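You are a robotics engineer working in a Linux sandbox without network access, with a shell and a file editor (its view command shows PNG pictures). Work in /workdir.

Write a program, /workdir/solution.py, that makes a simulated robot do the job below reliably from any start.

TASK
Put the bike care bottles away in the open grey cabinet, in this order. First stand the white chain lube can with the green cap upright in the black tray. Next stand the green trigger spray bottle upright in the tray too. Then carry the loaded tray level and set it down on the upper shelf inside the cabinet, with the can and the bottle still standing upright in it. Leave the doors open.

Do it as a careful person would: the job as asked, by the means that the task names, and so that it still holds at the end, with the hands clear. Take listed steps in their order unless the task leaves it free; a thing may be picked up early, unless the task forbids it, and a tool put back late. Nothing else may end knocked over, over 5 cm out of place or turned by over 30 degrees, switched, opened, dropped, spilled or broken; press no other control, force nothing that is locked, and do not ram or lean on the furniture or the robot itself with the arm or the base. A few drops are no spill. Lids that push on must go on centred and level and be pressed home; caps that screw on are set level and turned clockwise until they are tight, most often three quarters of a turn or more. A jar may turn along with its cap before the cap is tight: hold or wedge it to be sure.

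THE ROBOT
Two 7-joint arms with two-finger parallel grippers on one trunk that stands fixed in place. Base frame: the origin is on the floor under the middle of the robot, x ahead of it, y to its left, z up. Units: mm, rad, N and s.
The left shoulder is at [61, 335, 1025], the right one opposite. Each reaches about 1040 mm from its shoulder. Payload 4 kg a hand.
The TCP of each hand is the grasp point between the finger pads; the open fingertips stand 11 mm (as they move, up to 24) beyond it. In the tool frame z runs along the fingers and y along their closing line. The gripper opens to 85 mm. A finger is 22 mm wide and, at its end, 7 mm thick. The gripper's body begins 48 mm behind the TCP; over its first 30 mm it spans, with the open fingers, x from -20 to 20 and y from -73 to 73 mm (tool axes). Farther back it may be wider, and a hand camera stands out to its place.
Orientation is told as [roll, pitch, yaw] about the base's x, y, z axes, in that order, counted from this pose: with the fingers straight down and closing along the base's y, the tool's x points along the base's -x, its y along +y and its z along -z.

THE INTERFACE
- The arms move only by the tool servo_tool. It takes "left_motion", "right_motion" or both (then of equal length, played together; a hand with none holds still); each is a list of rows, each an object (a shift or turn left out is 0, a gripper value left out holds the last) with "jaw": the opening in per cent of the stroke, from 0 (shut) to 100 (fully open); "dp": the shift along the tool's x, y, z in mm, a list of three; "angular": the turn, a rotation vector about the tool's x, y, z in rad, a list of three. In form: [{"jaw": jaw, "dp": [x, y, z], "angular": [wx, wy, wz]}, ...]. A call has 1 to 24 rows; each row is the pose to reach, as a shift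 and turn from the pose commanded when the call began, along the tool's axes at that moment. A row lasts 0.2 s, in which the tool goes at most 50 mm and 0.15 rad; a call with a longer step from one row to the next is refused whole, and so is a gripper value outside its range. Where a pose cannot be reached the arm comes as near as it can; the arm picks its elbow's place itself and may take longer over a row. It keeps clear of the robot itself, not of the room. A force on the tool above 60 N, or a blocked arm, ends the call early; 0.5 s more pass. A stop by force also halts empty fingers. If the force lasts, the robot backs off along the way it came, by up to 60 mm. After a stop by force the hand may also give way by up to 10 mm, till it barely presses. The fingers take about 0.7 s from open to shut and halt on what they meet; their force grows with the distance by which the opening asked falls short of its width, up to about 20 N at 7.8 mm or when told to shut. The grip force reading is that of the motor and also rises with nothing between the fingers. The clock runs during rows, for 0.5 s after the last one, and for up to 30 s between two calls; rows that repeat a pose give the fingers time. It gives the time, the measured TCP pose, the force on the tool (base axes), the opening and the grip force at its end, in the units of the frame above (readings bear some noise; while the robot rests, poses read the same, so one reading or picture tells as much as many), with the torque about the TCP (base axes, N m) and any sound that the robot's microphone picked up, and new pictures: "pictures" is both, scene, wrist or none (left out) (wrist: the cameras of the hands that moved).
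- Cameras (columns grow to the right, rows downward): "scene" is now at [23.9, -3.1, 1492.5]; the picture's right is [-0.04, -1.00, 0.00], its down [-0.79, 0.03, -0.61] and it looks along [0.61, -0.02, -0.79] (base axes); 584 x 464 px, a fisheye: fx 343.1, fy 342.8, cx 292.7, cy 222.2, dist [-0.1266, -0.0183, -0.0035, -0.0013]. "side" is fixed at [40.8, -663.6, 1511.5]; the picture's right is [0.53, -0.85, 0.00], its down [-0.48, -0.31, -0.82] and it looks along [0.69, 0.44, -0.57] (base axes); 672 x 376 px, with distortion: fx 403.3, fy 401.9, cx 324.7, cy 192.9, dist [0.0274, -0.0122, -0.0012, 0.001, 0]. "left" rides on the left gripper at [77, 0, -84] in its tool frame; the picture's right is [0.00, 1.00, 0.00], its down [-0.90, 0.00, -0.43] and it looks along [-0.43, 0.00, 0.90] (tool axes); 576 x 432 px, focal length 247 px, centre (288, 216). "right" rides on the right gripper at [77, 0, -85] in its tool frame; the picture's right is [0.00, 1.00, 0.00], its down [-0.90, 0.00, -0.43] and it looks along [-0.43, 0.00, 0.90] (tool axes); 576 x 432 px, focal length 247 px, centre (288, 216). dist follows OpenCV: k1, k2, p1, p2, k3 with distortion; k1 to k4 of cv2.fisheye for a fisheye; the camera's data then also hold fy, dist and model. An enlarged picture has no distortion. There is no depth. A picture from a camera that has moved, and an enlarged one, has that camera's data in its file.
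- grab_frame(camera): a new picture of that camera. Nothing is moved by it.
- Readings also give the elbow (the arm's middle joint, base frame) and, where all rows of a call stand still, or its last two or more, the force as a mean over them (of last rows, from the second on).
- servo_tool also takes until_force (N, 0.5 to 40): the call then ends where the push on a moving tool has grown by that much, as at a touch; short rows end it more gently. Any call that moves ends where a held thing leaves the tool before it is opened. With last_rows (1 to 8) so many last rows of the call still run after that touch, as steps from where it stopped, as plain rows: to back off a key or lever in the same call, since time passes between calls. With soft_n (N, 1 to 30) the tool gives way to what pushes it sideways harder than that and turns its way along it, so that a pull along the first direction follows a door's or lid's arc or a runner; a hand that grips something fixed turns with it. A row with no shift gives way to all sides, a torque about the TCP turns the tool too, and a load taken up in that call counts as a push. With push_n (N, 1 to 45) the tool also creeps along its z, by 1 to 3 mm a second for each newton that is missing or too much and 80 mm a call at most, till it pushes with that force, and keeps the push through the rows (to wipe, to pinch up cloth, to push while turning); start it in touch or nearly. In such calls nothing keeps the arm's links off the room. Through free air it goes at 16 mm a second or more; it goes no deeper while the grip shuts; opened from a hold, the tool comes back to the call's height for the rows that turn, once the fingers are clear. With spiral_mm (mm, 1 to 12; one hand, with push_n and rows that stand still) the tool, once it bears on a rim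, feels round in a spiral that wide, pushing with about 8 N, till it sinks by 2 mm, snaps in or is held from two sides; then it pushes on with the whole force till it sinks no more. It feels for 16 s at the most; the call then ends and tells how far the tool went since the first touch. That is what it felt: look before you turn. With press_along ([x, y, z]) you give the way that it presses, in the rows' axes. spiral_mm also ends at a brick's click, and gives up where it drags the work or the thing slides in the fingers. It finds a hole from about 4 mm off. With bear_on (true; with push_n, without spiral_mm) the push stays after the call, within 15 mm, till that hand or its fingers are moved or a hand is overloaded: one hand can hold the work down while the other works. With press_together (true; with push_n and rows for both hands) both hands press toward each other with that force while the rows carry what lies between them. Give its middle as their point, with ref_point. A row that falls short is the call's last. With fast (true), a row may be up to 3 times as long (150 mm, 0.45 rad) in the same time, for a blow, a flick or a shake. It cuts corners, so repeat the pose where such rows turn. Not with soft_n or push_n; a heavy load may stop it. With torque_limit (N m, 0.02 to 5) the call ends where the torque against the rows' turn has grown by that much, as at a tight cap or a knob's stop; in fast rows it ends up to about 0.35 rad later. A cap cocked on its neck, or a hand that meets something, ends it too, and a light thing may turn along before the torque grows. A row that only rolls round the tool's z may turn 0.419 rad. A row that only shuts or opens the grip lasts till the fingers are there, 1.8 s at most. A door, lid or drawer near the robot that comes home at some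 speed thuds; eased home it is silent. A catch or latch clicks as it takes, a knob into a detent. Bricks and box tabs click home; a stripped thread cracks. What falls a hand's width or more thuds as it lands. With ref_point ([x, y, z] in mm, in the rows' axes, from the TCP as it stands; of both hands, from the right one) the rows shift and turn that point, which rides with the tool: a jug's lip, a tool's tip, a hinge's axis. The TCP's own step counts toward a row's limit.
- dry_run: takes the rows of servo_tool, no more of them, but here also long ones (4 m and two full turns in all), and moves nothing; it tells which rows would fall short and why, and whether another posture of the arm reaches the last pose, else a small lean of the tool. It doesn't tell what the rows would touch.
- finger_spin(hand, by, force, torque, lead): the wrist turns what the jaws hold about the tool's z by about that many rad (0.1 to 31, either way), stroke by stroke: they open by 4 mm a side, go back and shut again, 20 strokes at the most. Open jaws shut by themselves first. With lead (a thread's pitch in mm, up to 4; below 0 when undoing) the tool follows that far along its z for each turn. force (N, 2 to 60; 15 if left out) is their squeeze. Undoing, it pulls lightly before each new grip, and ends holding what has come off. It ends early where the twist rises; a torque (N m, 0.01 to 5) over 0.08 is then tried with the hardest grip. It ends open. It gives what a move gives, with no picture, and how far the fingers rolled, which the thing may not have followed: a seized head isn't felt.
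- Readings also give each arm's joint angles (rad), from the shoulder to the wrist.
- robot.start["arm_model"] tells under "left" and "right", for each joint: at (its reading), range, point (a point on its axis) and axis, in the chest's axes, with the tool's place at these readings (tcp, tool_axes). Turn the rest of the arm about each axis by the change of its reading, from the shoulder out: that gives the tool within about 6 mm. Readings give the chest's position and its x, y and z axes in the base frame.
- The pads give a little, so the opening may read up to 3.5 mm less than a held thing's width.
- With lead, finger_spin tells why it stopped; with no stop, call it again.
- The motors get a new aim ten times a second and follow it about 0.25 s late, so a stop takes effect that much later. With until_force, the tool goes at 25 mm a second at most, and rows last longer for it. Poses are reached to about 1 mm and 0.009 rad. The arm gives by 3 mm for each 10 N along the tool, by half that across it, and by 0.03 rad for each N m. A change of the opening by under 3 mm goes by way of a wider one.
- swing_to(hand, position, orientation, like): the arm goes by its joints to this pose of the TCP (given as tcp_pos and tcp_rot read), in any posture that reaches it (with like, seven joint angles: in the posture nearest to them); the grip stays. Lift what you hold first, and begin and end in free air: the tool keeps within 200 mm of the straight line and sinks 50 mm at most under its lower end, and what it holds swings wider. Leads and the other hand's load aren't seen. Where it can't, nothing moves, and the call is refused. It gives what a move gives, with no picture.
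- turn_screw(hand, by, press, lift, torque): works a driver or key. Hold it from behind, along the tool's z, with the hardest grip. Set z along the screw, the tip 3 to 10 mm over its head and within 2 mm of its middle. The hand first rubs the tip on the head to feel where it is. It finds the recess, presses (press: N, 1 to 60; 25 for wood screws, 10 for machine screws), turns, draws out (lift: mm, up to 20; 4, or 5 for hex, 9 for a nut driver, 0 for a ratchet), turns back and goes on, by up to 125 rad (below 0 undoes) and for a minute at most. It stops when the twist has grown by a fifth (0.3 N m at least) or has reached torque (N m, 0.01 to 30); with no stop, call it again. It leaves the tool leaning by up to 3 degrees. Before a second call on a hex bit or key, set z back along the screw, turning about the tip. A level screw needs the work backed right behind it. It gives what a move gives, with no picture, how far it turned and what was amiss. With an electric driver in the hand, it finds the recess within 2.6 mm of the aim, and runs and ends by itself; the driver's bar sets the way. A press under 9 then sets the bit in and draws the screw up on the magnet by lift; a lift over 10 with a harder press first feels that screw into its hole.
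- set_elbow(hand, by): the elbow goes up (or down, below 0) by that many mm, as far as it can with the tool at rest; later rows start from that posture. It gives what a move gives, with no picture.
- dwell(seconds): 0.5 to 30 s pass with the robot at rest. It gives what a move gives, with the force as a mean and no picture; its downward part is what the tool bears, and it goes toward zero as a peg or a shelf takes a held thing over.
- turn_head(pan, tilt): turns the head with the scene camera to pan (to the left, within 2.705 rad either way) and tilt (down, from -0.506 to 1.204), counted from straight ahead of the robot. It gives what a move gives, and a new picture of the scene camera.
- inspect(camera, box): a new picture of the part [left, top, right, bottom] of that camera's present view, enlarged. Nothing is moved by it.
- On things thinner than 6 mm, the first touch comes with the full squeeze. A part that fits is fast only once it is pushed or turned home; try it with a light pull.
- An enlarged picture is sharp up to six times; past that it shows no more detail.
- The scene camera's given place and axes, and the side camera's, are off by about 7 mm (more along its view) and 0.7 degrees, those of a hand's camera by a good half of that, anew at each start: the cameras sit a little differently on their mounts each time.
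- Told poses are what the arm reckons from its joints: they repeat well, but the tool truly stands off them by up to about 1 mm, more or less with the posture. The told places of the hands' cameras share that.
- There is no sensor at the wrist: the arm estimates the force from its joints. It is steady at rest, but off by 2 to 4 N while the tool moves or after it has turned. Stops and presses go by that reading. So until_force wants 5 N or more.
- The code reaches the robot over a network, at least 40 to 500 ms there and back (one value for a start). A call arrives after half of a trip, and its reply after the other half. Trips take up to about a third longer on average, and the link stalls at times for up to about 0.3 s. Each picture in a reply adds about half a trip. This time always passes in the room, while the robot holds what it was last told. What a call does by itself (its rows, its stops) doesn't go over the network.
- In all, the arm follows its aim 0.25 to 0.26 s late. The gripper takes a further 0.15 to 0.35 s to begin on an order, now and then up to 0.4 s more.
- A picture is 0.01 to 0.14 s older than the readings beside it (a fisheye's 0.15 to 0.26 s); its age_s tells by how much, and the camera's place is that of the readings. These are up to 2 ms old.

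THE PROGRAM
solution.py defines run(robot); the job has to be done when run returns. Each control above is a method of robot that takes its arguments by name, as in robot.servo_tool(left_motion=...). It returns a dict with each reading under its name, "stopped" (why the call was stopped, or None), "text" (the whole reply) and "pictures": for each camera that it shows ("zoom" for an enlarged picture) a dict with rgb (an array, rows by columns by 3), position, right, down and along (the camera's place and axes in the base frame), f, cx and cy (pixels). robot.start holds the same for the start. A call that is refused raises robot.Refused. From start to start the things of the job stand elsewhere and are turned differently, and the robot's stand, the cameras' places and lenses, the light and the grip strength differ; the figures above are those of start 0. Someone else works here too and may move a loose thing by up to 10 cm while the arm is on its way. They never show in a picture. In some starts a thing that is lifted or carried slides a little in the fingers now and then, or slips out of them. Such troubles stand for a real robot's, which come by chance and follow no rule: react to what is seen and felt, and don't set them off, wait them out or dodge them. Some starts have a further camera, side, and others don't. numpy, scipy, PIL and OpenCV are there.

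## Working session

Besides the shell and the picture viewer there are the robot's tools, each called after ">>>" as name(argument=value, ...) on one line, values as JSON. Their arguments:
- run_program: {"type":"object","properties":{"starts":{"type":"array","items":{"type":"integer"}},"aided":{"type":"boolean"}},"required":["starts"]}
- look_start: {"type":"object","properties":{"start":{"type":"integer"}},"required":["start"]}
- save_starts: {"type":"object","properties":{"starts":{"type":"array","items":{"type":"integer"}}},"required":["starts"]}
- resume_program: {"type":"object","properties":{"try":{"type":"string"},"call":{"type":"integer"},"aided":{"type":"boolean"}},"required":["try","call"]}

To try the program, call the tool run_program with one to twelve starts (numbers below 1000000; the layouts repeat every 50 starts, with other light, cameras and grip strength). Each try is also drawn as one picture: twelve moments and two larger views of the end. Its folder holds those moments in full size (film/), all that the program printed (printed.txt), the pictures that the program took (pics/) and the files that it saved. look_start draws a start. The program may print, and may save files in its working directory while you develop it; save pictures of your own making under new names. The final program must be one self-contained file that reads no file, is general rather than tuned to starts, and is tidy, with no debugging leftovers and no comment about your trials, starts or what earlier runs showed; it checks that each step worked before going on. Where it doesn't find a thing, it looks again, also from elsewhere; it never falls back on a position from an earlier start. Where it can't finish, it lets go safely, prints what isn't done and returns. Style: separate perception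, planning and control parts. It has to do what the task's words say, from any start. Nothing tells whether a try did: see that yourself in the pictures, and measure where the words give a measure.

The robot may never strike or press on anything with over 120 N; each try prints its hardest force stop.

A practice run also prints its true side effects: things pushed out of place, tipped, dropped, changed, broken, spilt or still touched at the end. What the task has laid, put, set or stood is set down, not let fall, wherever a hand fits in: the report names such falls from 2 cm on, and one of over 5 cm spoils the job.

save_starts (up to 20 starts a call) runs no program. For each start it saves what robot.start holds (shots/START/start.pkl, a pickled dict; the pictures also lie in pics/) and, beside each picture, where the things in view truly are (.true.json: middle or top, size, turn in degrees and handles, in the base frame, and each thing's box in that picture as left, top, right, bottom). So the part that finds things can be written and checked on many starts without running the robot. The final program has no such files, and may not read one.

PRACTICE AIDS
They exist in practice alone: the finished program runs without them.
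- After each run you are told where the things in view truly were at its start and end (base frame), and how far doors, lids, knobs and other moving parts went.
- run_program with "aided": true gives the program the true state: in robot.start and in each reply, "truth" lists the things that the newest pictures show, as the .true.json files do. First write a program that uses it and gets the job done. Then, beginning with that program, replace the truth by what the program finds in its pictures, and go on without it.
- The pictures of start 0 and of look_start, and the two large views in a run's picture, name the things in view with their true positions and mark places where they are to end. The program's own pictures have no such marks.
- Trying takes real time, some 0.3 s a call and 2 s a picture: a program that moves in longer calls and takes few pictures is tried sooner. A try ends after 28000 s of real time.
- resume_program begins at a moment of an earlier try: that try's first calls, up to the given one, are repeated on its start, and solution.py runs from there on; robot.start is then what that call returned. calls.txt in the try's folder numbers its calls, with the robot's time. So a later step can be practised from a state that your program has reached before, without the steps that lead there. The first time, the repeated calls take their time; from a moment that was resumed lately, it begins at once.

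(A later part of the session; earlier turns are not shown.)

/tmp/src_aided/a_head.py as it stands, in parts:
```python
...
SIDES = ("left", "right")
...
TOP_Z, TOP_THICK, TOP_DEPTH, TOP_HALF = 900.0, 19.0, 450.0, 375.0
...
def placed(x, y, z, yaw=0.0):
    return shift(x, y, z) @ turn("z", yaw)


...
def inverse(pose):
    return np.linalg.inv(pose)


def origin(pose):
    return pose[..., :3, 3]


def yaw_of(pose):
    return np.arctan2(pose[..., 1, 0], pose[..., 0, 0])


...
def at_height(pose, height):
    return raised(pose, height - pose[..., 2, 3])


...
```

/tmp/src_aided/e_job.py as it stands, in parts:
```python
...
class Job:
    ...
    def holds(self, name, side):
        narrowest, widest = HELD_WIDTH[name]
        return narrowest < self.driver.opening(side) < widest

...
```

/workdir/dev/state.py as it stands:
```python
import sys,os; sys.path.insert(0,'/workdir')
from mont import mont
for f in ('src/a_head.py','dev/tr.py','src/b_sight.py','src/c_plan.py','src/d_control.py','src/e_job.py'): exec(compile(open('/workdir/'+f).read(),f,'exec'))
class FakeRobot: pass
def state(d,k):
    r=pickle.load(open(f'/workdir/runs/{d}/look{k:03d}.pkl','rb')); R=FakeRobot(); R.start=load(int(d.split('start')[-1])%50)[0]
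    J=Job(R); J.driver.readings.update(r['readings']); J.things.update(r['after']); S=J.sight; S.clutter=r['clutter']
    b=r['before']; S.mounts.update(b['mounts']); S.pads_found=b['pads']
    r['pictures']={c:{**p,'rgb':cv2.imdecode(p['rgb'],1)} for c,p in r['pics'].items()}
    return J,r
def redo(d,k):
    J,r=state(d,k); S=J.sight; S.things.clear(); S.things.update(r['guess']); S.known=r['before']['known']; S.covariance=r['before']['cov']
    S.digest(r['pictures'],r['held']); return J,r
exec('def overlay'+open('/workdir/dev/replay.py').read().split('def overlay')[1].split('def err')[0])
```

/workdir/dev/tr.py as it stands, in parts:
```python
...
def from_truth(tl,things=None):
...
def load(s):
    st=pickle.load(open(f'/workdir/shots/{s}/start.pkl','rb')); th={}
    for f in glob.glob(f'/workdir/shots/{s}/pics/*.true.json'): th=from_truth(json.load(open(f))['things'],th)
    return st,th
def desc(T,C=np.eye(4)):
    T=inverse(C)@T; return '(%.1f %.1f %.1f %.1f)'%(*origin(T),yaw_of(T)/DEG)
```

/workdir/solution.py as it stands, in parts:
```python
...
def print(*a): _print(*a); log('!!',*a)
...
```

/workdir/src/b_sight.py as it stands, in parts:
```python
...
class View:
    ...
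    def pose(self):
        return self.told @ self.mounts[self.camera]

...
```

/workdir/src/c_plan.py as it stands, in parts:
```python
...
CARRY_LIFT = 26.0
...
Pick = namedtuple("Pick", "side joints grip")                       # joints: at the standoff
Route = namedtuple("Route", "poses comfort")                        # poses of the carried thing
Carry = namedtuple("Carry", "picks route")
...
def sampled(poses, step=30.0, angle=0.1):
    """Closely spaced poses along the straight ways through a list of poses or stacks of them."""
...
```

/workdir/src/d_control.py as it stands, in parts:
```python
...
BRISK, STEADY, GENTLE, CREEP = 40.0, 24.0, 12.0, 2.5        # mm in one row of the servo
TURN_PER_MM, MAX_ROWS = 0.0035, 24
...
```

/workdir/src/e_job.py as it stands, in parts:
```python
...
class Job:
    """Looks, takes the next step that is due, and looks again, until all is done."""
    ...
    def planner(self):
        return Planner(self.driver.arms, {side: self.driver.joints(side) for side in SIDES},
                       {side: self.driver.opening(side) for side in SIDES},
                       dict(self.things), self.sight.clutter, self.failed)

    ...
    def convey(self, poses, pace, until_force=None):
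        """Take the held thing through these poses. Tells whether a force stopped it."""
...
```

```bash
cd /workdir; cat runs/018_start104/log.txt | tail -30; tail -20 runs/018_start104/calls.txt | cut -c1-300; grep -n "swing off" runs/018_*/log.txt
```

```text
> take bottle
 14 t93 0.4s w 85 50 cab(537 -120 -0 0 t0) 0.94 tra(230 40 900 -24 t0) 0.89 bot*(266 -203 928 24 t0) 0.87 can(271 20 904 6 t0) 0.95
 15 t98 0.5s w 85 50 cab(537 -120 -0 0 t0) 0.94 tra(230 41 900 -24 t0) 0.87 bot*(149 -78 963 -3 t0) 0.87 can(272 21 904 6 t0) 0.95
 16 t102 0.4s w 85 50 cab(537 -120 -0 0 t0) 0.94 tra(229 41 900 -23 t0) 0.90 bot*(196 56 962 -25 t0) 0.83 can(271 22 904 6 t0) 0.92
 17 t111 0.2s w 85 50 cab(537 -120 -0 0 t0) 0.94 tra(230 41 900 -23 t0) 0.82 bot*(196 56 904 -24 t0) 0.91 can(271 22 904 6 t0) 0.88
> release
> survey
 18 t134 0.2s w 85 85 cab(538 -120 -0 0 t0) 0.94 tra(229 40 900 -24 t0) 0.95 bot(196 55 904 -24 t0) 0.91 can(270 22 904 6 t0) 0.93
> carry_tray
   carry 6.8s ('0.83', '(146 35 482 -10 t0)')
 19 t146 0.3s w 26 85 cab(538 -120 -0 0 t0) 0.92 tra(229 40 900 -24 t0) 0.94 bot(196 56 904 -24 t0) 0.88 can(270 22 904 6 t0) 0.94
 20 t149 0.3s w 26 85 cab(538 -120 -0 0 t0) 0.95 tra(229 39 900 -24 t0) 0.88 bot(195 55 904 -24 t0) 0.87 can(270 22 904 6 t0) 0.93
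 21 t152 0.3s w 26 85 cab(538 -120 -0 0 t0) 0.93 tra(229 40 900 -24 t0) 0.86 bot(195 55 904 -24 t0) 0.88 can(271 21 904 6 t0) 0.94
 22 t162 0.3s w 26 26 cab(538 -120 -0 0 t0) 0.94 tra(230 41 900 -25 t0) 0.80 bot(195 55 904 -24 t0) 0.83 can(271 21 904 6 t0) 0.92
 23 t165 0.3s w 26 26 cab(538 -120 -0 0 t0) 0.94 tra(231 41 900 -24 t0) 0.79 bot(196 55 904 -24 t0) 0.82 can(271 21 904 6 t0) 0.91
 24 t168 0.2s w 26 26 cab(538 -120 -0 0 t0) 0.94 tra(230 41 900 -24 t0) 0.75 bot(195 55 904 -25 t0) 0.84 can(271 21 904 6 t0) 0.87
> take tray
 25 t176 0.3s w 6 6 cab(538 -120 -0 0 t0) 0.94 tra*(230 43 923 -23 t1) 0.75 bot*(196 57 928 -24 t0) 0.86 can*(270 22 926 6 t1) 0.73
   stopped servo_tool stopped in row 18 (right hand): the held thing left the tool; the commanded pose is now the measured one
   stopped servo_tool stopped in row 14 (left hand): the held thing left the tool; the commanded pose is now the measured one
   sound ['heard: thud, thud, thud']
!! Setback: a move ended 92 mm short (stopped in row 14 (left hand): the held thing left the tool; the commanded pose is now the measured one).
> let_go
 26 t196 0.2s w 26 26 cab(537 -120 -0 0 t0) 0.90 tra(-71 37 482 -27 t0) 0.04 bot(-114 54 486 -27 t0) 0.00 can(-43 12 486 3 t0) 0.00
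> survey
 27 t229 0.2s w 85 85 cab(537 -120 -0 0 t0) 0.91 tra(-71 36 482 -28 t0) 0.08 bot(-114 54 486 -27 t0) -0.00 can(-43 12 486 3 t0) -0.03
 28 t238 0.2s w 85 85 cab(537 -120 -0 0 t0) 0.97 tra(-67 39 482 -28 t0) 0.05 bot(-114 54 486 -27 t0) -0.00 can(-43 13 486 3 t0) -0.02
 29 t247 0.2s w 85 85 cab(538 -120 -0 0 t0) 0.91 tra(-67 39 482 -27 t0) 0.06 bot(-115 54 486 -27 t0) -0.00 can(-44 13 486 3 t0) -0.03
!! Stopping: the can and the bottle and the tray cannot be found standing on the cabinet.
!! Not done: the can is not seen standing in the tray; the bottle is not seen standing in the tray; the tray is not seen on the shelf.
149 217.9 s swing_to
150 220.0 s swing_to
151 221.9 s swing_to
152 225.3 s swing_to
153 228.7 s swing_to
154 228.8 s inspect
155 229.1 s grab_frame
156 229.4 s grab_frame
157 232.6 s swing_to
158 235.4 s swing_to
159 237.8 s swing_to
160 238.0 s inspect
161 238.3 s grab_frame
162 238.6 s grab_frame
163 241.9 s swing_to
164 244.7 s swing_to
165 247.2 s swing_to
166 247.4 s inspect
167 247.7 s grab_frame
168 247.9 s grab_frame
runs/018_start100/log.txt:36:   swing off 0.94 left from [-0.74, 0.28, -0.66, 0.85, -0.39, 1.51, 0.09] like [-0.16, 0.43, -0.46, 1.11, -0.98, 0.13, 0.47] got [0.19, 0.39, 0.15, 1.13, -1.5, 0.31, 0.74] t: 139.5 | left_tcp_pos: [820.2, 172.3, 1440.6] | left_tcp_rot: [1.606, 0.88, -1.904] | left_contact_force: [2.0, 0.9, -1.7] | left_torque: [-0.04, -0.25, -0.67] | left_grip_width: 26.4 | left_finger_force: 0.2 | left_joint angles: [0.192, 0.386, 0.152, 1.126, -1.503, 0.307, 0.742] | left_elbow: [218.1, 305.0, 1414
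```

View /workdir/runs/018_start104/film.png

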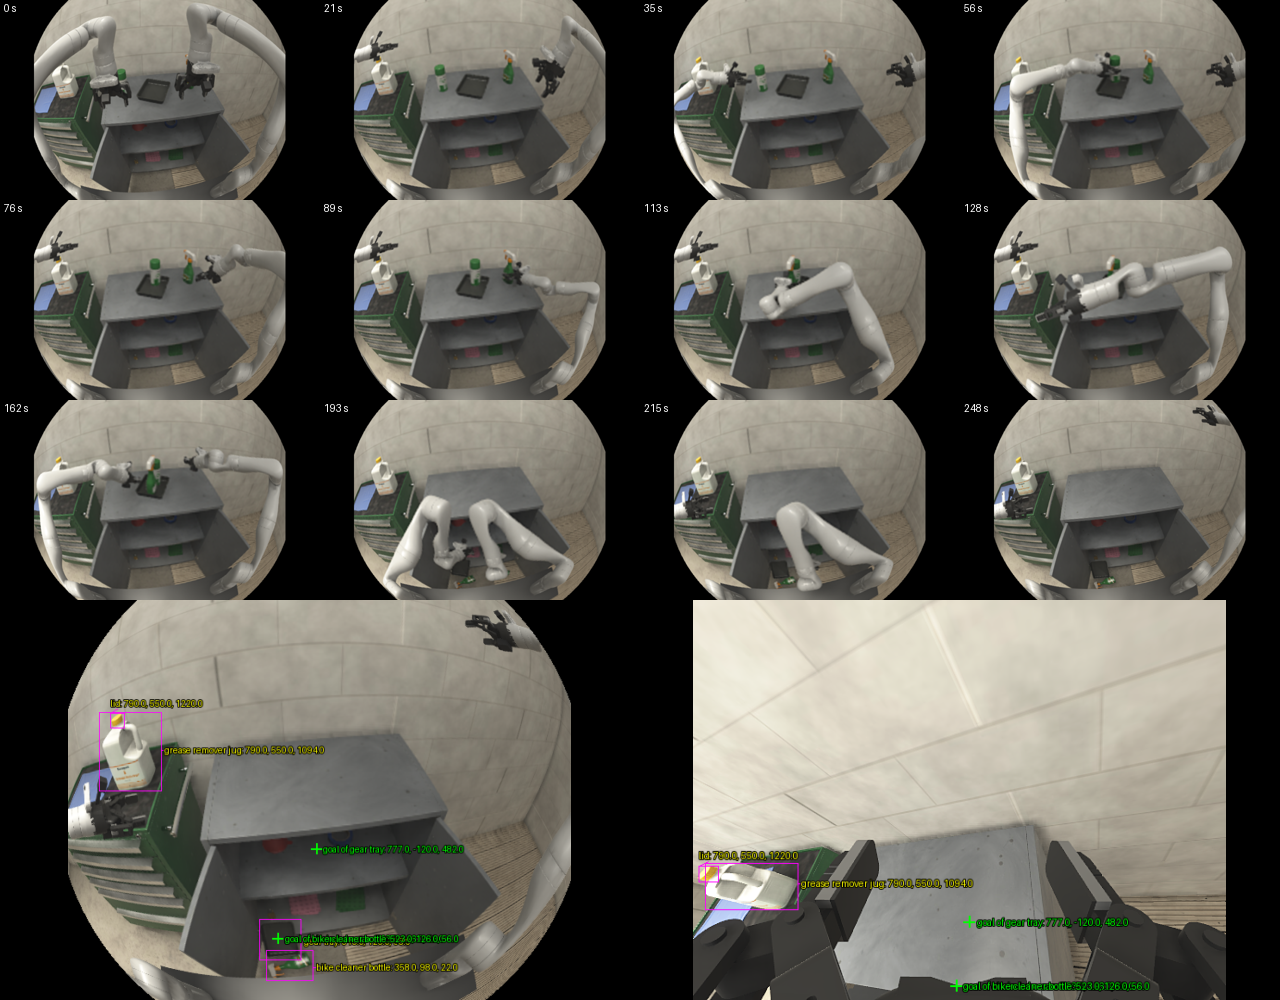

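```bash
cd /workdir && ls runs/018_start104 runs/018_start104/film; sed -n 120,146p runs/018_start104/calls.txt | cut -c1-400; head -20 runs/018_start104/log.txt; cat runs/018_start104/printed.txt
```

```text
runs/018_start104:
calls.txt
film
film.png
log.txt
look001.pkl
look002.pkl
look003.pkl
look004.pkl
look005.pkl
look006.pkl
look007.pkl
look008.pkl
look009.pkl
look010.pkl
look011.pkl
look012.pkl
look013.pkl
look014.pkl
look015.pkl
look016.pkl
look017.pkl
look018.pkl
look019.pkl
look020.pkl
look021.pkl
look022.pkl
look023.pkl
look024.pkl
look025.pkl
look026.pkl
look027.pkl
look028.pkl
look029.pkl
pics
printed.txt
solution.py

runs/018_start104/film:
00_0s.png
01_21s.png
02_35s.png
03_56s.png
04_76s.png
05_89s.png
06_113s.png
07_128s.png
08_162s.png
09_193s.png
10_215s.png
11_248s.png
120 166.1 s grab_frame
121 168.1 s swing_to
122 168.3 s inspect
123 168.6 s grab_frame
124 168.8 s grab_frame
125 170.4 s servo_tool
126 172.7 s servo_tool
127 174.2 s servo_tool
128 175.9 s servo_tool
129 176.1 s inspect
130 176.4 s grab_frame
131 176.6 s grab_frame
132 181.3 s servo_tool
133 185.6 s servo_tool
134 189.9 s servo_tool
135 193.3 s servo_tool
136 194.8 s servo_tool
137 196.2 s servo_tool
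138 196.4 s inspect
139 196.7 s grab_frame
140 196.9 s grab_frame
141 199.4 s servo_tool
142 201.1 s servo_tool
143 203.8 s swing_to
144 206.2 s swing_to
145 209.4 s swing_to
146 212.7 s swing_to
  1 t2 5.3s w 85 85 cab(537 -120 -0 -0 t0) 0.93 tra(229 41 900 -24 t0) 0.90 bot(267 -204 900 24 t0) 0.90 can(251 240 900 0 t0) 0.82
> survey
  2 t25 0.2s w 85 85 cab(537 -121 -0 0 t0) 0.93 tra(229 40 900 -24 t0) 0.92 bot(266 -203 900 24 t0) 0.87 can(252 239 900 -0 t0) 0.97
   transfer 0.6s ('can', 'left', '1.00')
   transfer 0.4s ('bottle', 'right', '1.00')
   carry 0.6s ('0.81', '(146 35 482 -10 t0)')
   loading_place 1.6s (229 40 900 -24 t0)
> move can
   transfer 0.6s ('can', 'left', '1.00')
  3 t30 0.2s w 85 85 cab(537 -121 -0 0 t0) 0.92 tra(229 40 900 -24 t0) 0.95 bot(266 -203 900 24 t0) 0.87 can(252 239 900 -0 t0) 0.97
  4 t32 0.4s w 85 85 cab(537 -120 -0 0 t0) 0.93 tra(229 40 900 -24 t0) 0.95 bot(266 -204 900 24 t0) 0.90 can(252 239 900 -0 t0) 0.96
  5 t35 0.2s w 85 85 cab(537 -120 -0 0 t0) 0.92 tra(228 39 900 -24 t0) 0.94 bot(266 -204 900 25 t0) 0.91 can(252 239 900 -0 t0) 0.96
> take can
  6 t44 0.4s w 65 85 cab(537 -120 -0 0 t0) 0.90 tra(228 38 900 -24 t0) 0.91 bot(266 -204 900 24 t0) 0.88 can*(251 238 928 -0 t0) 0.95
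  7 t47 0.4s w 65 85 cab(537 -120 -0 0 t0) 0.88 tra(228 38 900 -24 t0) 0.94 bot(266 -204 900 24 t0) 0.86 can*(255 194 962 1 t1) 0.95
  8 t51 0.3s w 65 85 cab(537 -120 -0 0 t0) 0.93 tra(228 39 900 -24 t0) 0.94 bot(266 -204 900 24 t0) 0.82 can*(271 18 962 6 t1) 0.94
  9 t60 0.2s w 65 85 cab(537 -120 -0 0 t0) 0.91 tra(228 38 900 -24 t0) 0.94 bot(266 -204 900 24 t0) 0.85 can*(270 17 903 6 t1) 0.93
> release
> survey
 10 t70 0.3s w 85 85 cab(537 -120 -0 0 t0) 0.93 tra(229 40 900 -24 t0) 0.97 bot(266 -204 900 24 t0) 0.84 can(271 19 904 6 t0) 0.96
Setback: a move ended 92 mm short (stopped in row 14 (left hand): the held thing left the tool; the commanded pose is now the measured one).
Stopping: the can and the bottle and the tray cannot be found standing on the cabinet.
Not done: the can is not seen standing in the tray; the bottle is not seen standing in the tray; the tray is not seen on the shelf.
```

```bash
cd /workdir && cat build.sh; cat dev/truthsight.py | head -48; cat dev/tr.py
```

```text
#!/bin/bash
# usage: build.sh out parts...
out=$1; shift; : > $out; first=1
for f in "$@"; do [ $first = 1 ] || printf '\n\n' >> $out; first=0; cat $f >> $out; done
RECORD=True
class Sight:
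    def __init__(self,driver):
        self.driver=driver; self.things={}; self.clutter=[]; self.rec=[]; self.aim=None
        self.last=from_truth(driver.robot.start['truth']); call=driver.call; self.heldnow=(); self.hands=[]
        def spy(control,**k):
            r=call(control,**k); now=from_truth(r.get('truth') or [],self.last)
            for n in WEIGHT:
                if n in now and n in self.last and length(origin(now[n])-origin(self.last[n]))>12 and n not in self.heldnow and max(r[s+'_finger_force'] for s in SIDES)<8:
                    print('  MOVED',n,desc(self.last[n]),desc(now[n]),control,'t',r['t'],'hand dist before',[int(length(p-origin(self.last[n]))) for p in self.hands],'after',[int(length(origin(driver.pose(s))-origin(self.last[n]))) for s in SIDES])
            self.last=now; self.hands=[origin(driver.pose(s)) for s in SIDES]
            return r
        driver.call=spy
    def find_cabinet(self):
        self.things['cabinet']=self.last['cabinet']
    def find_clutter(self):
        C=self.things['cabinet']
        self.clutter=[prism(C@shift(288,-100),(-48,48),(-48,48),(482,510),48),prism(C@shift(240,130),(-58,58),(-70,70),(482,600),58)]
    def aim_head(self,attempt):
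        if self.aim==attempt: return
        self.aim=attempt; m=origin(self.things['cabinet']@shift(200))
        self.wide=self.driver.call('turn_head',pan=float(np.arctan2(m[1],m[0])),tilt=0.8)['pictures']['scene']
    def look(self,sides,held=()):
        d=self.driver; C=self.things['cabinet']; pics={}
        ns=BASE; uv=ns['proj'](self.wide,carried(C,[(x,y,z) for x in(-30,460) for y in(-400,400) for z in(900,1130)]+[(20,0,470)]))
        lo,hi=uv.min(0),uv.max(0); c=(lo+hi)/2; h=(hi-lo).max()/2
        box=[int(c[0]-h),int(max(0,c[1]-h)),int(c[0]+h),int(c[1]+h)]
        tr=[]
        r=d.call('inspect',camera='scene',box=box); pics['scene']=r['pictures']['zoom']; tr+=r.get('truth') or []
        for s in sides: r=d.call('grab_frame',camera=s); pics[s]=r['pictures'][s]; tr+=r.get('truth') or []
        guess=dict(self.things); new=from_truth(tr,self.things); new['cabinet']=C
        if 'can' in guess: new['can']=from_parts(origin(new['can']),turn('z',yaw_of(guess['can']))[:3,:3])
        if 'tray' in guess and held and abs(wrapped(yaw_of(new['tray'])-yaw_of(guess['tray'])))>np.pi/2: new['tray']=new['tray']@turn('z',np.pi)
        for n in held:
            e=origin(guess[n])-origin(new[n])
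            if length(e)>3: print('  slid',n,e)
        self.things.update(new)
        self.rec.append(dict(pics=pics,truth=tr,guess=guess,held=list(held),box=box,wide=self.wide if len(self.rec)==0 else None,readings={k:v for k,v in d.readings.items() if k not in('pictures','text','truth')}))
        pickle.dump(self.rec[-1],open('look%03d.pkl'%len(self.rec),'wb'))
        return []
BASE={}
exec('''
import numpy as np
def proj(p,X):
    X=np.array(X,float).reshape(-1,3)-p['position']; c=X@np.array([p['right'],p['down'],p['along']]).T
    r=np.hypot(c[:,0],c[:,1])+1e-9; t=np.arctan2(r,c[:,2]); k=p['dist']; td=t*(1+k[0]*t**2+k[1]*t**4+k[2]*t**6+k[3]*t**8); n=c[:,:2]*(td/r)[:,None]
    return n*[p['f'],p.get('fy',p['f'])]+[p['cx'],p['cy']]
''',BASE)
import pickle,time,sys,json,glob
np.set_printoptions(precision=2,suppress=True,linewidth=200)
def from_truth(tl,things=None):
    things=dict(things or {})
    for t in tl:
        n=t['name']
        if n=='top garage cabinet shelf': things['cabinet']=placed(*t['top'][:2],0,(t['yaw']+90)*DEG)@shift(-239)
        elif 'foot_top_z' not in t: continue
        elif n=='chain lube can': things['can']=placed(*t['centre'][:2],t['foot_top_z'][0],0)
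        elif n=='gear tray': things['tray']=placed(*t['centre'][:2],t['foot_top_z'][0],wrapped((t['yaw']+90)*DEG,np.pi))
        elif n=='bike cleaner bottle': things['bottle']=placed(*t['centre'][:2],t['foot_top_z'][0],t['yaw']*DEG+np.pi)@shift(-8.5)
    return things
def load(s):
    st=pickle.load(open(f'/workdir/shots/{s}/start.pkl','rb')); th={}
    for f in glob.glob(f'/workdir/shots/{s}/pics/*.true.json'): th=from_truth(json.load(open(f))['things'],th)
    return st,th
def desc(T,C=np.eye(4)):
    T=inverse(C)@T; return '(%.1f %.1f %.1f %.1f)'%(*origin(T),yaw_of(T)/DEG)
```

View /workdir/runs/018_start104/film/09_193s.png

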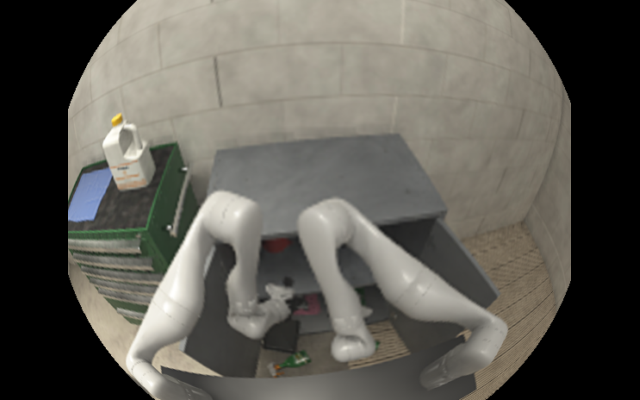

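```bash
cd /workdir && cat > dev/r1.py <<'E'
# dev: replay the carry after lift-off, logging the truth
exec(open('/workdir/dev/tr.py').read())
RUN,PLAN,LIFTED='018_start104',18,25
def rd(k): return pickle.load(open(f'/workdir/runs/{RUN}/look{k:03d}.pkl','rb'))
def run(robot):
    st=load(int(RUN.split('start')[-1])%50)[0]
    for k in ('arm_model','chest position','chest axes'): robot.start.setdefault(k,st[k])
    J=Job(robot); now=dict(J.driver.readings); a=rd(PLAN); b=rd(LIFTED)
    J.driver.readings.update(a['readings']); J.things.update(a['after']); J.sight.clutter=rd(PLAN+1)['clutter']
    carry=J.planner().carry()
    J.driver.readings.update(b['readings']); J.driver.readings.update(now); J.things.update(b['after']); J.held='tray'
    start=J.things['tray']; level=placed(*origin(start),yaw_of(start)); C=J.things['cabinet']
    J.holds={s:inverse(level)@J.driver.pose(s) for s in SIDES}; J.things['tray']=level
    for s in SIDES: print(s,'planned',origin(carry.picks[s].grip),'hold',origin(J.holds[s]),'z',J.holds[s][:3,2])
    print([desc(p,C) for p in carry.route.poses])
    call=J.driver.call
    def spy(control,**k):
        r=call(control,**k); th=from_truth(r.get('truth') or [])
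        if 'tray' in th:
            T=th['tray']; t=[x for x in r['truth'] if x['name']=='gear tray' and 'foot_top_z' in x][0]
            print('t%.1f'%r['t'],desc(T,C),'h%.0f'%(t['foot_top_z'][1]-t['foot_top_z'][0]),*[('%s %s w%.1f g%.0f F%s'%(s[0],origin(inverse(T)@J.driver.pose(s)).round(0),r[s+'_grip_width'],r[s+'_finger_force'],np.array(r[s+'_contact_force']).round(0))) for s in SIDES],r['stopped'])
        else: print('no truth',r['stopped'])
        return r
    J.driver.call=spy
    J.driver.call('grab_frame',camera='left')
    global MAX_ROWS; MAX_ROWS=9
    trays=sampled([at_height(level,TOP_Z+CARRY_LIFT),*carry.route.poses[2:-1]])
    J.convey(trays,STEADY)
E
./build.sh solution.py src/a_head.py src/b_sight.py src/c_plan.py src/d_control.py src/e_job.py dev/r1.py
```

```text
(no output)
```

>>> resume_program(try="018_start104", call=131, aided=true)

```text
start 104: the program crashed; ended at 184 s after 1 calls; force stops 0; side effects: gear tray is still touched; picture: runs/019_start104/film.png
truly, at the start (base frame, mm): chain lube can middle [789.0, 120.0, 981.0], turned -48.0 degrees; gear tray top [767.0, -80.0, 903.0], turned -114.0 degrees; bike cleaner bottle middle [812.0, -321.0, 1012.0], turned -157.0 degrees; gear tray middle [767.0, -80.0, 917.0], turned -114.0 degrees; top garage cabinet shelf top [777.0, -120.0, 482.0], turned -90.0 degrees; lid middle [789.0, 120.0, 1053.0], turned -48.0 degrees
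truly, at the end (base frame, mm): chain lube can middle [810.0, -96.0, 1007.0], turned -42.0 degrees; gear tray top [767.0, -77.0, 925.0], turned -114.0 degrees; bike cleaner bottle middle [742.0, -65.0, 1039.0], turned 156.0 degrees; gear tray middle [767.0, -77.0, 939.0], turned -114.0 degrees; top garage cabinet shelf top [777.0, -120.0, 482.0], turned -90.0 degrees; lid middle [810.0, -96.0, 1079.0], turned -42.0 degrees; funnel middle [836.0, 56.0, 544.0], turned -96.0 degrees
left planned [-9.43 79.07 31.67] hold [-8.65 82.57 30.59] z [ 0.7  -0.16 -0.7 ]
right planned [ -8.87 -79.14  32.18] hold [ -8.12 -83.97  30.59] z [ 0.64  0.17 -0.75]
['(229.1 40.4 900.1 -23.5)', '(229.1 40.4 926.1 -23.5)', '(-154.3 40.1 926.1 -45.0)', '(-154.3 40.1 825.1 -45.0)', '(-136.3 40.1 785.1 -45.0)', '(-136.3 40.1 625.1 -45.0)', '(-40.1 35.1 516.1 -10.0)', '(146.3 35.1 508.1 -10.0)', '(146.3 35.1 482.1 -10.0)']
Traceback (most recent call last):
  File "solution.py", line 1743, in run
    J.driver.call('grab_frame',camera='left')
    ~~~~~~~~~~~~~^^^^^^^^^^^^^^^^^^^^^^^^^^^^
  File "solution.py", line 1739, in spy
    print('t%.1f'%r['t'],desc(T,C),'h%.0f'%(t['foot_top_z'][1]-t['foot_top_z'][0]),*[('%s %s w%.1f g%.0f F%s'%(s[0],origin(inverse(T)@J.driver.pose(s)).round(0),r[s+'_grip_width'],r[s+'_finger_force'],np.array(r[s+'_contact_force']).round(0))) for s in SIDES],r['stopped'])
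                  ~^^^^^
KeyError: 't'
```

```bash
cd /workdir && sed -i "s/        r=call(control,\*\*k); th=/        r=call(control,**k); r={**J.driver.readings,'stopped':None,**r}; th=/" dev/r1.py && ./build.sh solution.py src/a_head.py src/b_sight.py src/c_plan.py src/d_control.py src/e_job.py dev/r1.py
```

```text
(no output)
```

>>> resume_program(try="018_start104", call=131, aided=true)

```text
start 104: the program ran to its end; ended at 201 s after 8 calls; force stops 0; side effects: gear tray is still touched; picture: runs/020_start104/film.png
truly, at the start (base frame, mm): chain lube can middle [789.0, 120.0, 981.0], turned -48.0 degrees; gear tray top [767.0, -80.0, 903.0], turned -114.0 degrees; bike cleaner bottle middle [812.0, -321.0, 1012.0], turned -157.0 degrees; gear tray middle [767.0, -80.0, 917.0], turned -114.0 degrees; top garage cabinet shelf top [777.0, -120.0, 482.0], turned -90.0 degrees; lid middle [789.0, 120.0, 1053.0], turned -48.0 degrees
truly, at the end (base frame, mm): chain lube can middle [728.0, -94.0, 588.0], turned -28.0 degrees; gear tray top [684.0, -87.0, 505.0], turned -100.0 degrees; bike cleaner bottle middle [655.0, -79.0, 618.0], turned 170.0 degrees; gear tray middle [684.0, -87.0, 520.0], turned -100.0 degrees; top garage cabinet shelf top [777.0, -120.0, 482.0], turned -90.0 degrees; lid middle [727.0, -93.0, 660.0], turned -28.0 degrees; funnel middle [836.0, 56.0, 544.0], turned -96.0 degrees; bike cleaner bottle trigger middle [684.0, -83.0, 687.0], turned to -0.0 degrees (shut 0.0, open 20.0); masking tape middle [826.0, -224.0, 494.0], turned -88.0 degrees; left garage cabinet door middle [369.0, 266.0, 470.0], turned to 105.0 degrees (shut 0.0, open 105.0)
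truly, parts that move: bike cleaner bottle trigger turns from 0 (shut) to 20 (open) degrees: -0 at the start, -0 to -0 on the way, -0 at the end; left garage cabinet door turns from 0 (shut) to 105 (open) degrees: 105 at the start, 105 to 105 on the way, 105 at the end; right garage cabinet door turns from 0 (shut) to 105 (open) degrees: 105 at the start, 105 to 105 on the way, 105 at the end
left planned [-9.43 79.07 31.67] hold [-8.64 82.8  30.49] z [ 0.7  -0.16 -0.7 ]
right planned [ -8.87 -79.14  32.18] hold [ -8.25 -83.92  30.69] z [ 0.64  0.17 -0.75]
['(229.1 40.4 900.1 -23.5)', '(229.1 40.4 926.1 -23.5)', '(-154.3 40.1 926.1 -45.0)', '(-154.3 40.1 825.1 -45.0)', '(-136.3 40.1 785.1 -45.0)', '(-136.3 40.1 625.1 -45.0)', '(-40.1 35.1 516.1 -10.0)', '(146.3 35.1 508.1 -10.0)', '(146.3 35.1 482.1 -10.0)']
t176.6 (229.4 43.2 922.2 -24.0) h35 l [-8. 83. 32.] w6.3 g19 F[ 2.  4. -5.] r [ -6. -84.  32.] w6.3 g19 F[-2. -2. -4.] None
t186.1 (88.4 42.3 924.2 -31.0) h42 l [-9. 82. 39.] w7.5 g19 F[ 0.  3. -6.] r [ -8. -85.  35.] w5.1 g18 F[ 0. -2. -3.] None
t188.6 (-57.6 42.3 921.2 -40.0) h41 l [-9. 82. 38.] w7.5 g19 F[-1.  0. -8.] r [ -6. -84.  35.] w5.1 g18 F[ 1.  1. -2.] None
t191.1 (-154.6 39.3 868.2 -45.0) h41 l [-9. 83. 37.] w7.5 g19 F[-4. -2. -5.] r [ -7. -84.  36.] w5.7 g18 F[ 3.  3. -3.] None
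t193.5 (-137.6 41.3 716.2 -45.0) h39 l [-9. 83. 35.] w6.9 g19 F[ 1.  2. -6.] r [ -7. -84.  37.] w5.1 g17 F[-3. -2. -4.] None
t196.0 (-105.6 39.3 584.2 -33.0) h40 l [-8. 83. 36.] w7.2 g19 F[ 3.  6. -6.] r [ -8. -84.  36.] w5.1 g18 F[-3. -6. -4.] None
t198.5 (-8.6 34.3 510.2 -9.0) h38 l [-9. 83. 34.] w7.2 g19 F[ 2.  7. -4.] r [ -8. -84.  36.] w5.1 g18 F[-3. -7. -6.] None
t201.0 (146.4 33.2 500.2 -10.0) h39 l [-10.  83.  37.] w5.7 g18 F[ 2. 10. -4.] r [ -9. -84.  39.] w6.3 g19 F[ -2. -10.  -4.] None
```

```bash
cd /workdir && python - <<'E'
s=open('dev/r1.py').read()
s=s.replace("    carry=J.planner().carry()\n","""    import os; cf=f'/tmp/carry_{RUN}.pkl'
    if os.path.exists(cf): pk,ps=pickle.load(open(cf,'rb')); carry=Carry({s:Pick(*v) for s,v in pk.items()},Route(ps,1))
    else: carry=J.planner().carry(); pickle.dump(({s:tuple(v) for s,v in carry.picks.items()},carry.route.poses),open(cf,'wb'))
""").replace("MAX_ROWS=9","MAX_ROWS=24").replace("    for s in SIDES: print(s,'planned'","    if 0: print(s,'planned'").replace("    print([desc","    if 0: print([desc")
open('dev/r1.py','w').write(s)
E
cat > /tmp/pre.py <<'E'
import sys; sys.path.insert(0,'/workdir')
exec(open('/workdir/dev/state.py').read())
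RUN='018_start104'
J,r=state(RUN,18); J.sight.clutter=state(RUN,19)[1]['clutter']; carry=J.planner().carry()
pickle.dump(({s:tuple(v) for s,v in carry.picks.items()},carry.route.poses),open(f'/workdir/dev/carry_{RUN}.pkl','wb'))
E
python /tmp/pre.py; sed -i "s#/tmp/carry_#/workdir/dev/carry_#" dev/r1.py; ./build.sh solution.py src/a_head.py src/b_sight.py src/c_plan.py src/d_control.py src/e_job.py dev/r1.py
```

```text
(no output)
```

>>> resume_program(try="018_start104", call=131, aided=true)

```text
start 104: the program ran to its end; ended at 191 s after 4 calls; force stops 0; side effects: gear tray is still touched; picture: runs/021_start104/film.png
truly, at the start (base frame, mm): chain lube can middle [789.0, 120.0, 981.0], turned -48.0 degrees; gear tray top [767.0, -80.0, 903.0], turned -114.0 degrees; bike cleaner bottle middle [812.0, -321.0, 1012.0], turned -157.0 degrees; gear tray middle [767.0, -80.0, 917.0], turned -114.0 degrees; top garage cabinet shelf top [777.0, -120.0, 482.0], turned -90.0 degrees; lid middle [789.0, 120.0, 1053.0], turned -48.0 degrees
truly, at the end (base frame, mm): chain lube can middle [728.0, -93.0, 589.0], turned -28.0 degrees; gear tray top [684.0, -85.0, 506.0], turned -100.0 degrees; bike cleaner bottle middle [654.0, -79.0, 619.0], turned 170.0 degrees; gear tray middle [684.0, -85.0, 520.0], turned -100.0 degrees; top garage cabinet shelf top [777.0, -120.0, 482.0], turned -90.0 degrees; lid middle [727.0, -93.0, 661.0], turned -28.0 degrees; funnel middle [836.0, 56.0, 544.0], turned -96.0 degrees; bike cleaner bottle trigger middle [684.0, -84.0, 688.0], turned to -0.0 degrees (shut 0.0, open 20.0); masking tape middle [826.0, -224.0, 494.0], turned -88.0 degrees; left garage cabinet door middle [369.0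, 266.0, 470.0], turned to 105.0 degrees (shut 0.0, open 105.0)
truly, parts that move: bike cleaner bottle trigger turns from 0 (shut) to 20 (open) degrees: -0 at the start, -0 to -0 on the way, -0 at the end; left garage cabinet door turns from 0 (shut) to 105 (open) degrees: 105 at the start, 105 to 105 on the way, 105 at the end; right garage cabinet door turns from 0 (shut) to 105 (open) degrees: 105 at the start, 105 to 105 on the way, 105 at the end
t176.6 (229.4 43.2 922.2 -24.0) h35 l [-8. 83. 32.] w6.3 g19 F[ 2.  4. -5.] r [ -6. -84.  32.] w6.3 g19 F[-2. -2. -4.] None
t181.7 (-107.6 39.3 923.2 -41.0) h47 l [-9. 83. 43.] w9.3 g19 F[-4. -2. -8.] r [ -7. -83.  33.] w5.1 g18 F[ 4.  3. -2.] None
t186.2 (-133.6 41.3 615.2 -44.0) h41 l [-8. 83. 34.] w5.7 g18 F[-2. -1. -4.] r [ -7. -83.  37.] w6.9 g19 F[ 2.  2. -6.] None
t190.7 (145.4 35.2 502.2 -10.0) h37 l [-9. 83. 34.] w6.3 g19 F[ 2.  3. -6.] r [ -6. -84.  40.] w5.1 g18 F[-2. -1. -3.] None
```

```bash
cd /workdir && cat > solution.py <<'E'
def run(robot):
    s=robot.start
    print(s.get('text'))
    for t in s.get('truth') or []: print({k:v for k,v in t.items() if k in('name','centre','foot_top_z','yaw','tilt')})
    for c in('left','right'): robot.grab_frame(camera=c)
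E
```

```text
(no output)
```

>>> resume_program(try="018_start104", call=134, aided=true)

```text
start 104: the program ran to its end; ended at 191 s after 2 calls; force stops 0; side effects: gear tray is still touched; picture: runs/022_start104/film.png
truly, at the start (base frame, mm): chain lube can middle [789.0, 120.0, 981.0], turned -48.0 degrees; gear tray top [767.0, -80.0, 903.0], turned -114.0 degrees; bike cleaner bottle middle [812.0, -321.0, 1012.0], turned -157.0 degrees; gear tray middle [767.0, -80.0, 917.0], turned -114.0 degrees; top garage cabinet shelf top [777.0, -120.0, 482.0], turned -90.0 degrees; lid middle [789.0, 120.0, 1053.0], turned -48.0 degrees
truly, at the end (base frame, mm): chain lube can middle [727.0, -94.0, 586.0], turned -27.0 degrees; gear tray top [683.0, -89.0, 503.0], turned -99.0 degrees; bike cleaner bottle middle [653.0, -80.0, 616.0], turned 171.0 degrees; gear tray middle [683.0, -88.0, 517.0], turned -99.0 degrees; top garage cabinet shelf top [777.0, -120.0, 482.0], turned -90.0 degrees; lid middle [725.0, -92.0, 659.0], turned -27.0 degrees; funnel middle [836.0, 56.0, 544.0], turned -96.0 degrees; bike cleaner bottle trigger middle [681.0, -83.0, 685.0], turned to -0.0 degrees (shut 0.0, open 20.0); masking tape middle [826.0, -224.0, 494.0], turned -88.0 degrees; left garage cabinet door middle [369.0, 266.0, 470.0], turned to 105.0 degrees (shut 0.0, open 105.0)
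truly, parts that move: bike cleaner bottle trigger turns from 0 (shut) to 20 (open) degrees: -0 at the start, -0 to -0 on the way, -0 at the end; left garage cabinet door turns from 0 (shut) to 105 (open) degrees: 105 at the start, 105 to 105 on the way, 105 at the end; right garage cabinet door turns from 0 (shut) to 105 (open) degrees: 105 at the start, 105 to 105 on the way, 105 at the end
t: 189.9
left_tcp_pos: [686.4, -3.4, 535.4]
left_tcp_rot: [0.254, 0.752, 3.096]
left_contact_force: [1.8, 6.6, -5.0]
left_torque: [-0.05, 0.01, 0.37]
left_grip_width: 5.7
left_finger_force: 18.7
left_joint angles: [0.497, 1.489, -0.038, 1.422, -0.171, -0.56, -0.155]
left_elbow: [430.9, 135.1, 1060.0]
right_tcp_pos: [661.9, -170.1, 539.6]
right_tcp_rot: [-0.227, 0.696, 2.869]
right_contact_force: [-2.9, -5.2, -5.4]
right_torque: [-0.39, -0.04, -0.77]
right_grip_width: 5.7
right_finger_force: 17.8
right_joint angles: [0.351, 1.426, 0.005, 1.696, -0.278, -0.707, -0.264]
right_elbow: [453.0, -192.1, 1085.0]
left joints allow a turn about the tool's z of: [4.014, -4.712]
right joints allow a turn about the tool's z of: [4.538, -4.014]
chest position: [0.2, -0.0, 1024.9]
chest axes: [[1.0, 0.0, -0.0002], [0.0, 1.0, 0.0], [0.0002, 0.0, 1.0]]
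head pan, tilt: [-0.164, 0.744]
{'name': 'chain lube can', 'centre': [727.0, -94.0, 587.0], 'yaw': -27.0, 'tilt': 2, 'foot_top_z': [504.0, 669.0]}
{'name': 'gear tray', 'yaw': -99.0}
{'name': 'bike cleaner bottle', 'centre': [653.0, -80.0, 616.0], 'yaw': 171.0, 'tilt': 2, 'foot_top_z': [502.0, 730.0]}
{'name': 'gear tray', 'centre': [683.0, -88.0, 518.0], 'yaw': -99.0, 'tilt': 2, 'foot_top_z': [496.0, 539.0]}
{'name': 'top garage cabinet shelf', 'yaw': -90.0}
{'name': 'lid', 'centre': [725.0, -93.0, 659.0], 'yaw': -27.0, 'tilt': 2, 'foot_top_z': [634.0, 683.0]}
{'name': 'funnel', 'centre': [836.0, 56.0, 544.0], 'yaw': -96.0, 'tilt': 0, 'foot_top_z': [482.0, 607.0]}
{'name': 'bike cleaner bottle trigger', 'centre': [682.0, -83.0, 685.0]}
{'name': 'masking tape', 'centre': [826.0, -224.0, 494.0], 'yaw': -88.0, 'tilt': 0, 'foot_top_z': [482.0, 507.0]}
{'name': 'left garage cabinet door', 'centre': [369.0, 266.0, 470.0]}
```

```bash
cd /workdir && cat > dev/r2.py <<'E'
# dev: carry to and fro, logging the truth
exec(open('/workdir/dev/tr.py').read())
RUN,PLAN,LIFTED='018_start104',18,25
def rd(k): return pickle.load(open(f'/workdir/runs/{RUN}/look{k:03d}.pkl','rb'))
def run(robot):
    st=load(int(RUN.split('start')[-1])%50)[0]
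    for k in ('arm_model','chest position','chest axes'): robot.start.setdefault(k,st[k])
    J=Job(robot); now=dict(J.driver.readings); b=rd(LIFTED)
    pk,ps=pickle.load(open(f'/workdir/dev/carry_{RUN}.pkl','rb')); carry=Carry({s:Pick(*v) for s,v in pk.items()},Route(ps,1))
    J.driver.readings.update(b['readings']); J.driver.readings.update(now); J.things.update(b['after']); J.held='tray'
    start=J.things['tray']; level=placed(*origin(start),yaw_of(start)); C=J.things['cabinet']
    J.holds={s:inverse(level)@J.driver.pose(s) for s in SIDES}; J.things['tray']=level
    call=J.driver.call; f=open('log.txt','w')
    def spy(control,**k):
        r=call(control,**k); r={**J.driver.readings,'stopped':None,**r}; th=from_truth(r.get('truth') or [])
        if 'tray' in th:
            t=[x for x in r['truth'] if x['name']=='gear tray' and 'foot_top_z' in x][0]; T=at_height(th['tray'],t['centre'][2]-17)
            rel=inverse(J.holds['left']@inverse(J.holds['right'])*0+np.eye(4))
            d=origin(J.driver.pose('left')@inverse(J.holds['left']))-origin(J.driver.pose('right')@inverse(J.holds['right']))
            print('t%.1f'%r['t'],desc(T,C),'h%.0f'%(t['foot_top_z'][1]-t['foot_top_z'][0]),'d',d.round(0),*[('%s %s w%.1f g%.0f F%s'%(s[0],origin(inverse(T)@J.driver.pose(s)).round(0),r[s+'_grip_width'],r[s+'_finger_force'],np.array(r[s+'_contact_force']).round(0))) for s in SIDES],r['stopped'],file=f,flush=True)
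        else: print('no truth',r['stopped'],file=f)
        return r
    J.driver.call=spy
    J.driver.call('grab_frame',camera='left')
    trays=sampled([at_height(level,TOP_Z+CARRY_LIFT),*carry.route.poses[2:-1]])
    try:
        for i in range(4):
            J.convey(trays,STEADY); J.driver.call('dwell',seconds=1.0)
            J.convey(trays[::-1],STEADY); J.driver.call('dwell',seconds=1.0)
    except Setback as e: print(e)
E
./build.sh solution.py src/a_head.py src/b_sight.py src/c_plan.py src/d_control.py src/e_job.py dev/r2.py
```

```text
(no output)
```

>>> resume_program(try="018_start104", call=131, aided=true)

```text
start 104: the program ran to its end; ended at 298 s after 33 calls; force stops 0; side effects: lubricant can tipped; cleaner tipped; lubricant can on the floor; lubricant can/cap on the floor; cleaner on the floor; gear tray is still touched; picture: runs/023_start104/film.png
truly, at the start (base frame, mm): chain lube can middle [789.0, 120.0, 981.0], turned -48.0 degrees; gear tray top [767.0, -80.0, 903.0], turned -114.0 degrees; bike cleaner bottle middle [812.0, -321.0, 1012.0], turned -157.0 degrees; gear tray middle [767.0, -80.0, 917.0], turned -114.0 degrees; top garage cabinet shelf top [777.0, -120.0, 482.0], turned -90.0 degrees; lid middle [789.0, 120.0, 1053.0], turned -48.0 degrees
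truly, at the end (base frame, mm): chain lube can middle [319.0, -87.0, 33.0], turned -146.0 degrees; gear tray top [776.0, -81.0, 934.0], turned -114.0 degrees; bike cleaner bottle middle [417.0, 36.0, 22.0], turned -36.0 degrees; gear tray middle [773.0, -80.0, 947.0], turned -114.0 degrees; top garage cabinet shelf top [777.0, -120.0, 482.0], turned -90.0 degrees; funnel middle [836.0, 56.0, 544.0], turned -96.0 degrees
truly, parts that move: bike cleaner bottle trigger turns from 0 (shut) to 20 (open) degrees: -0 at the start, -0 to -0 on the way, -0 at the end; left garage cabinet door turns from 0 (shut) to 105 (open) degrees: 105 at the start, 105 to 105 on the way, 105 at the end; right garage cabinet door turns from 0 (shut) to 105 (open) degrees: 105 at the start, 105 to 105 on the way, 105 at the end
```

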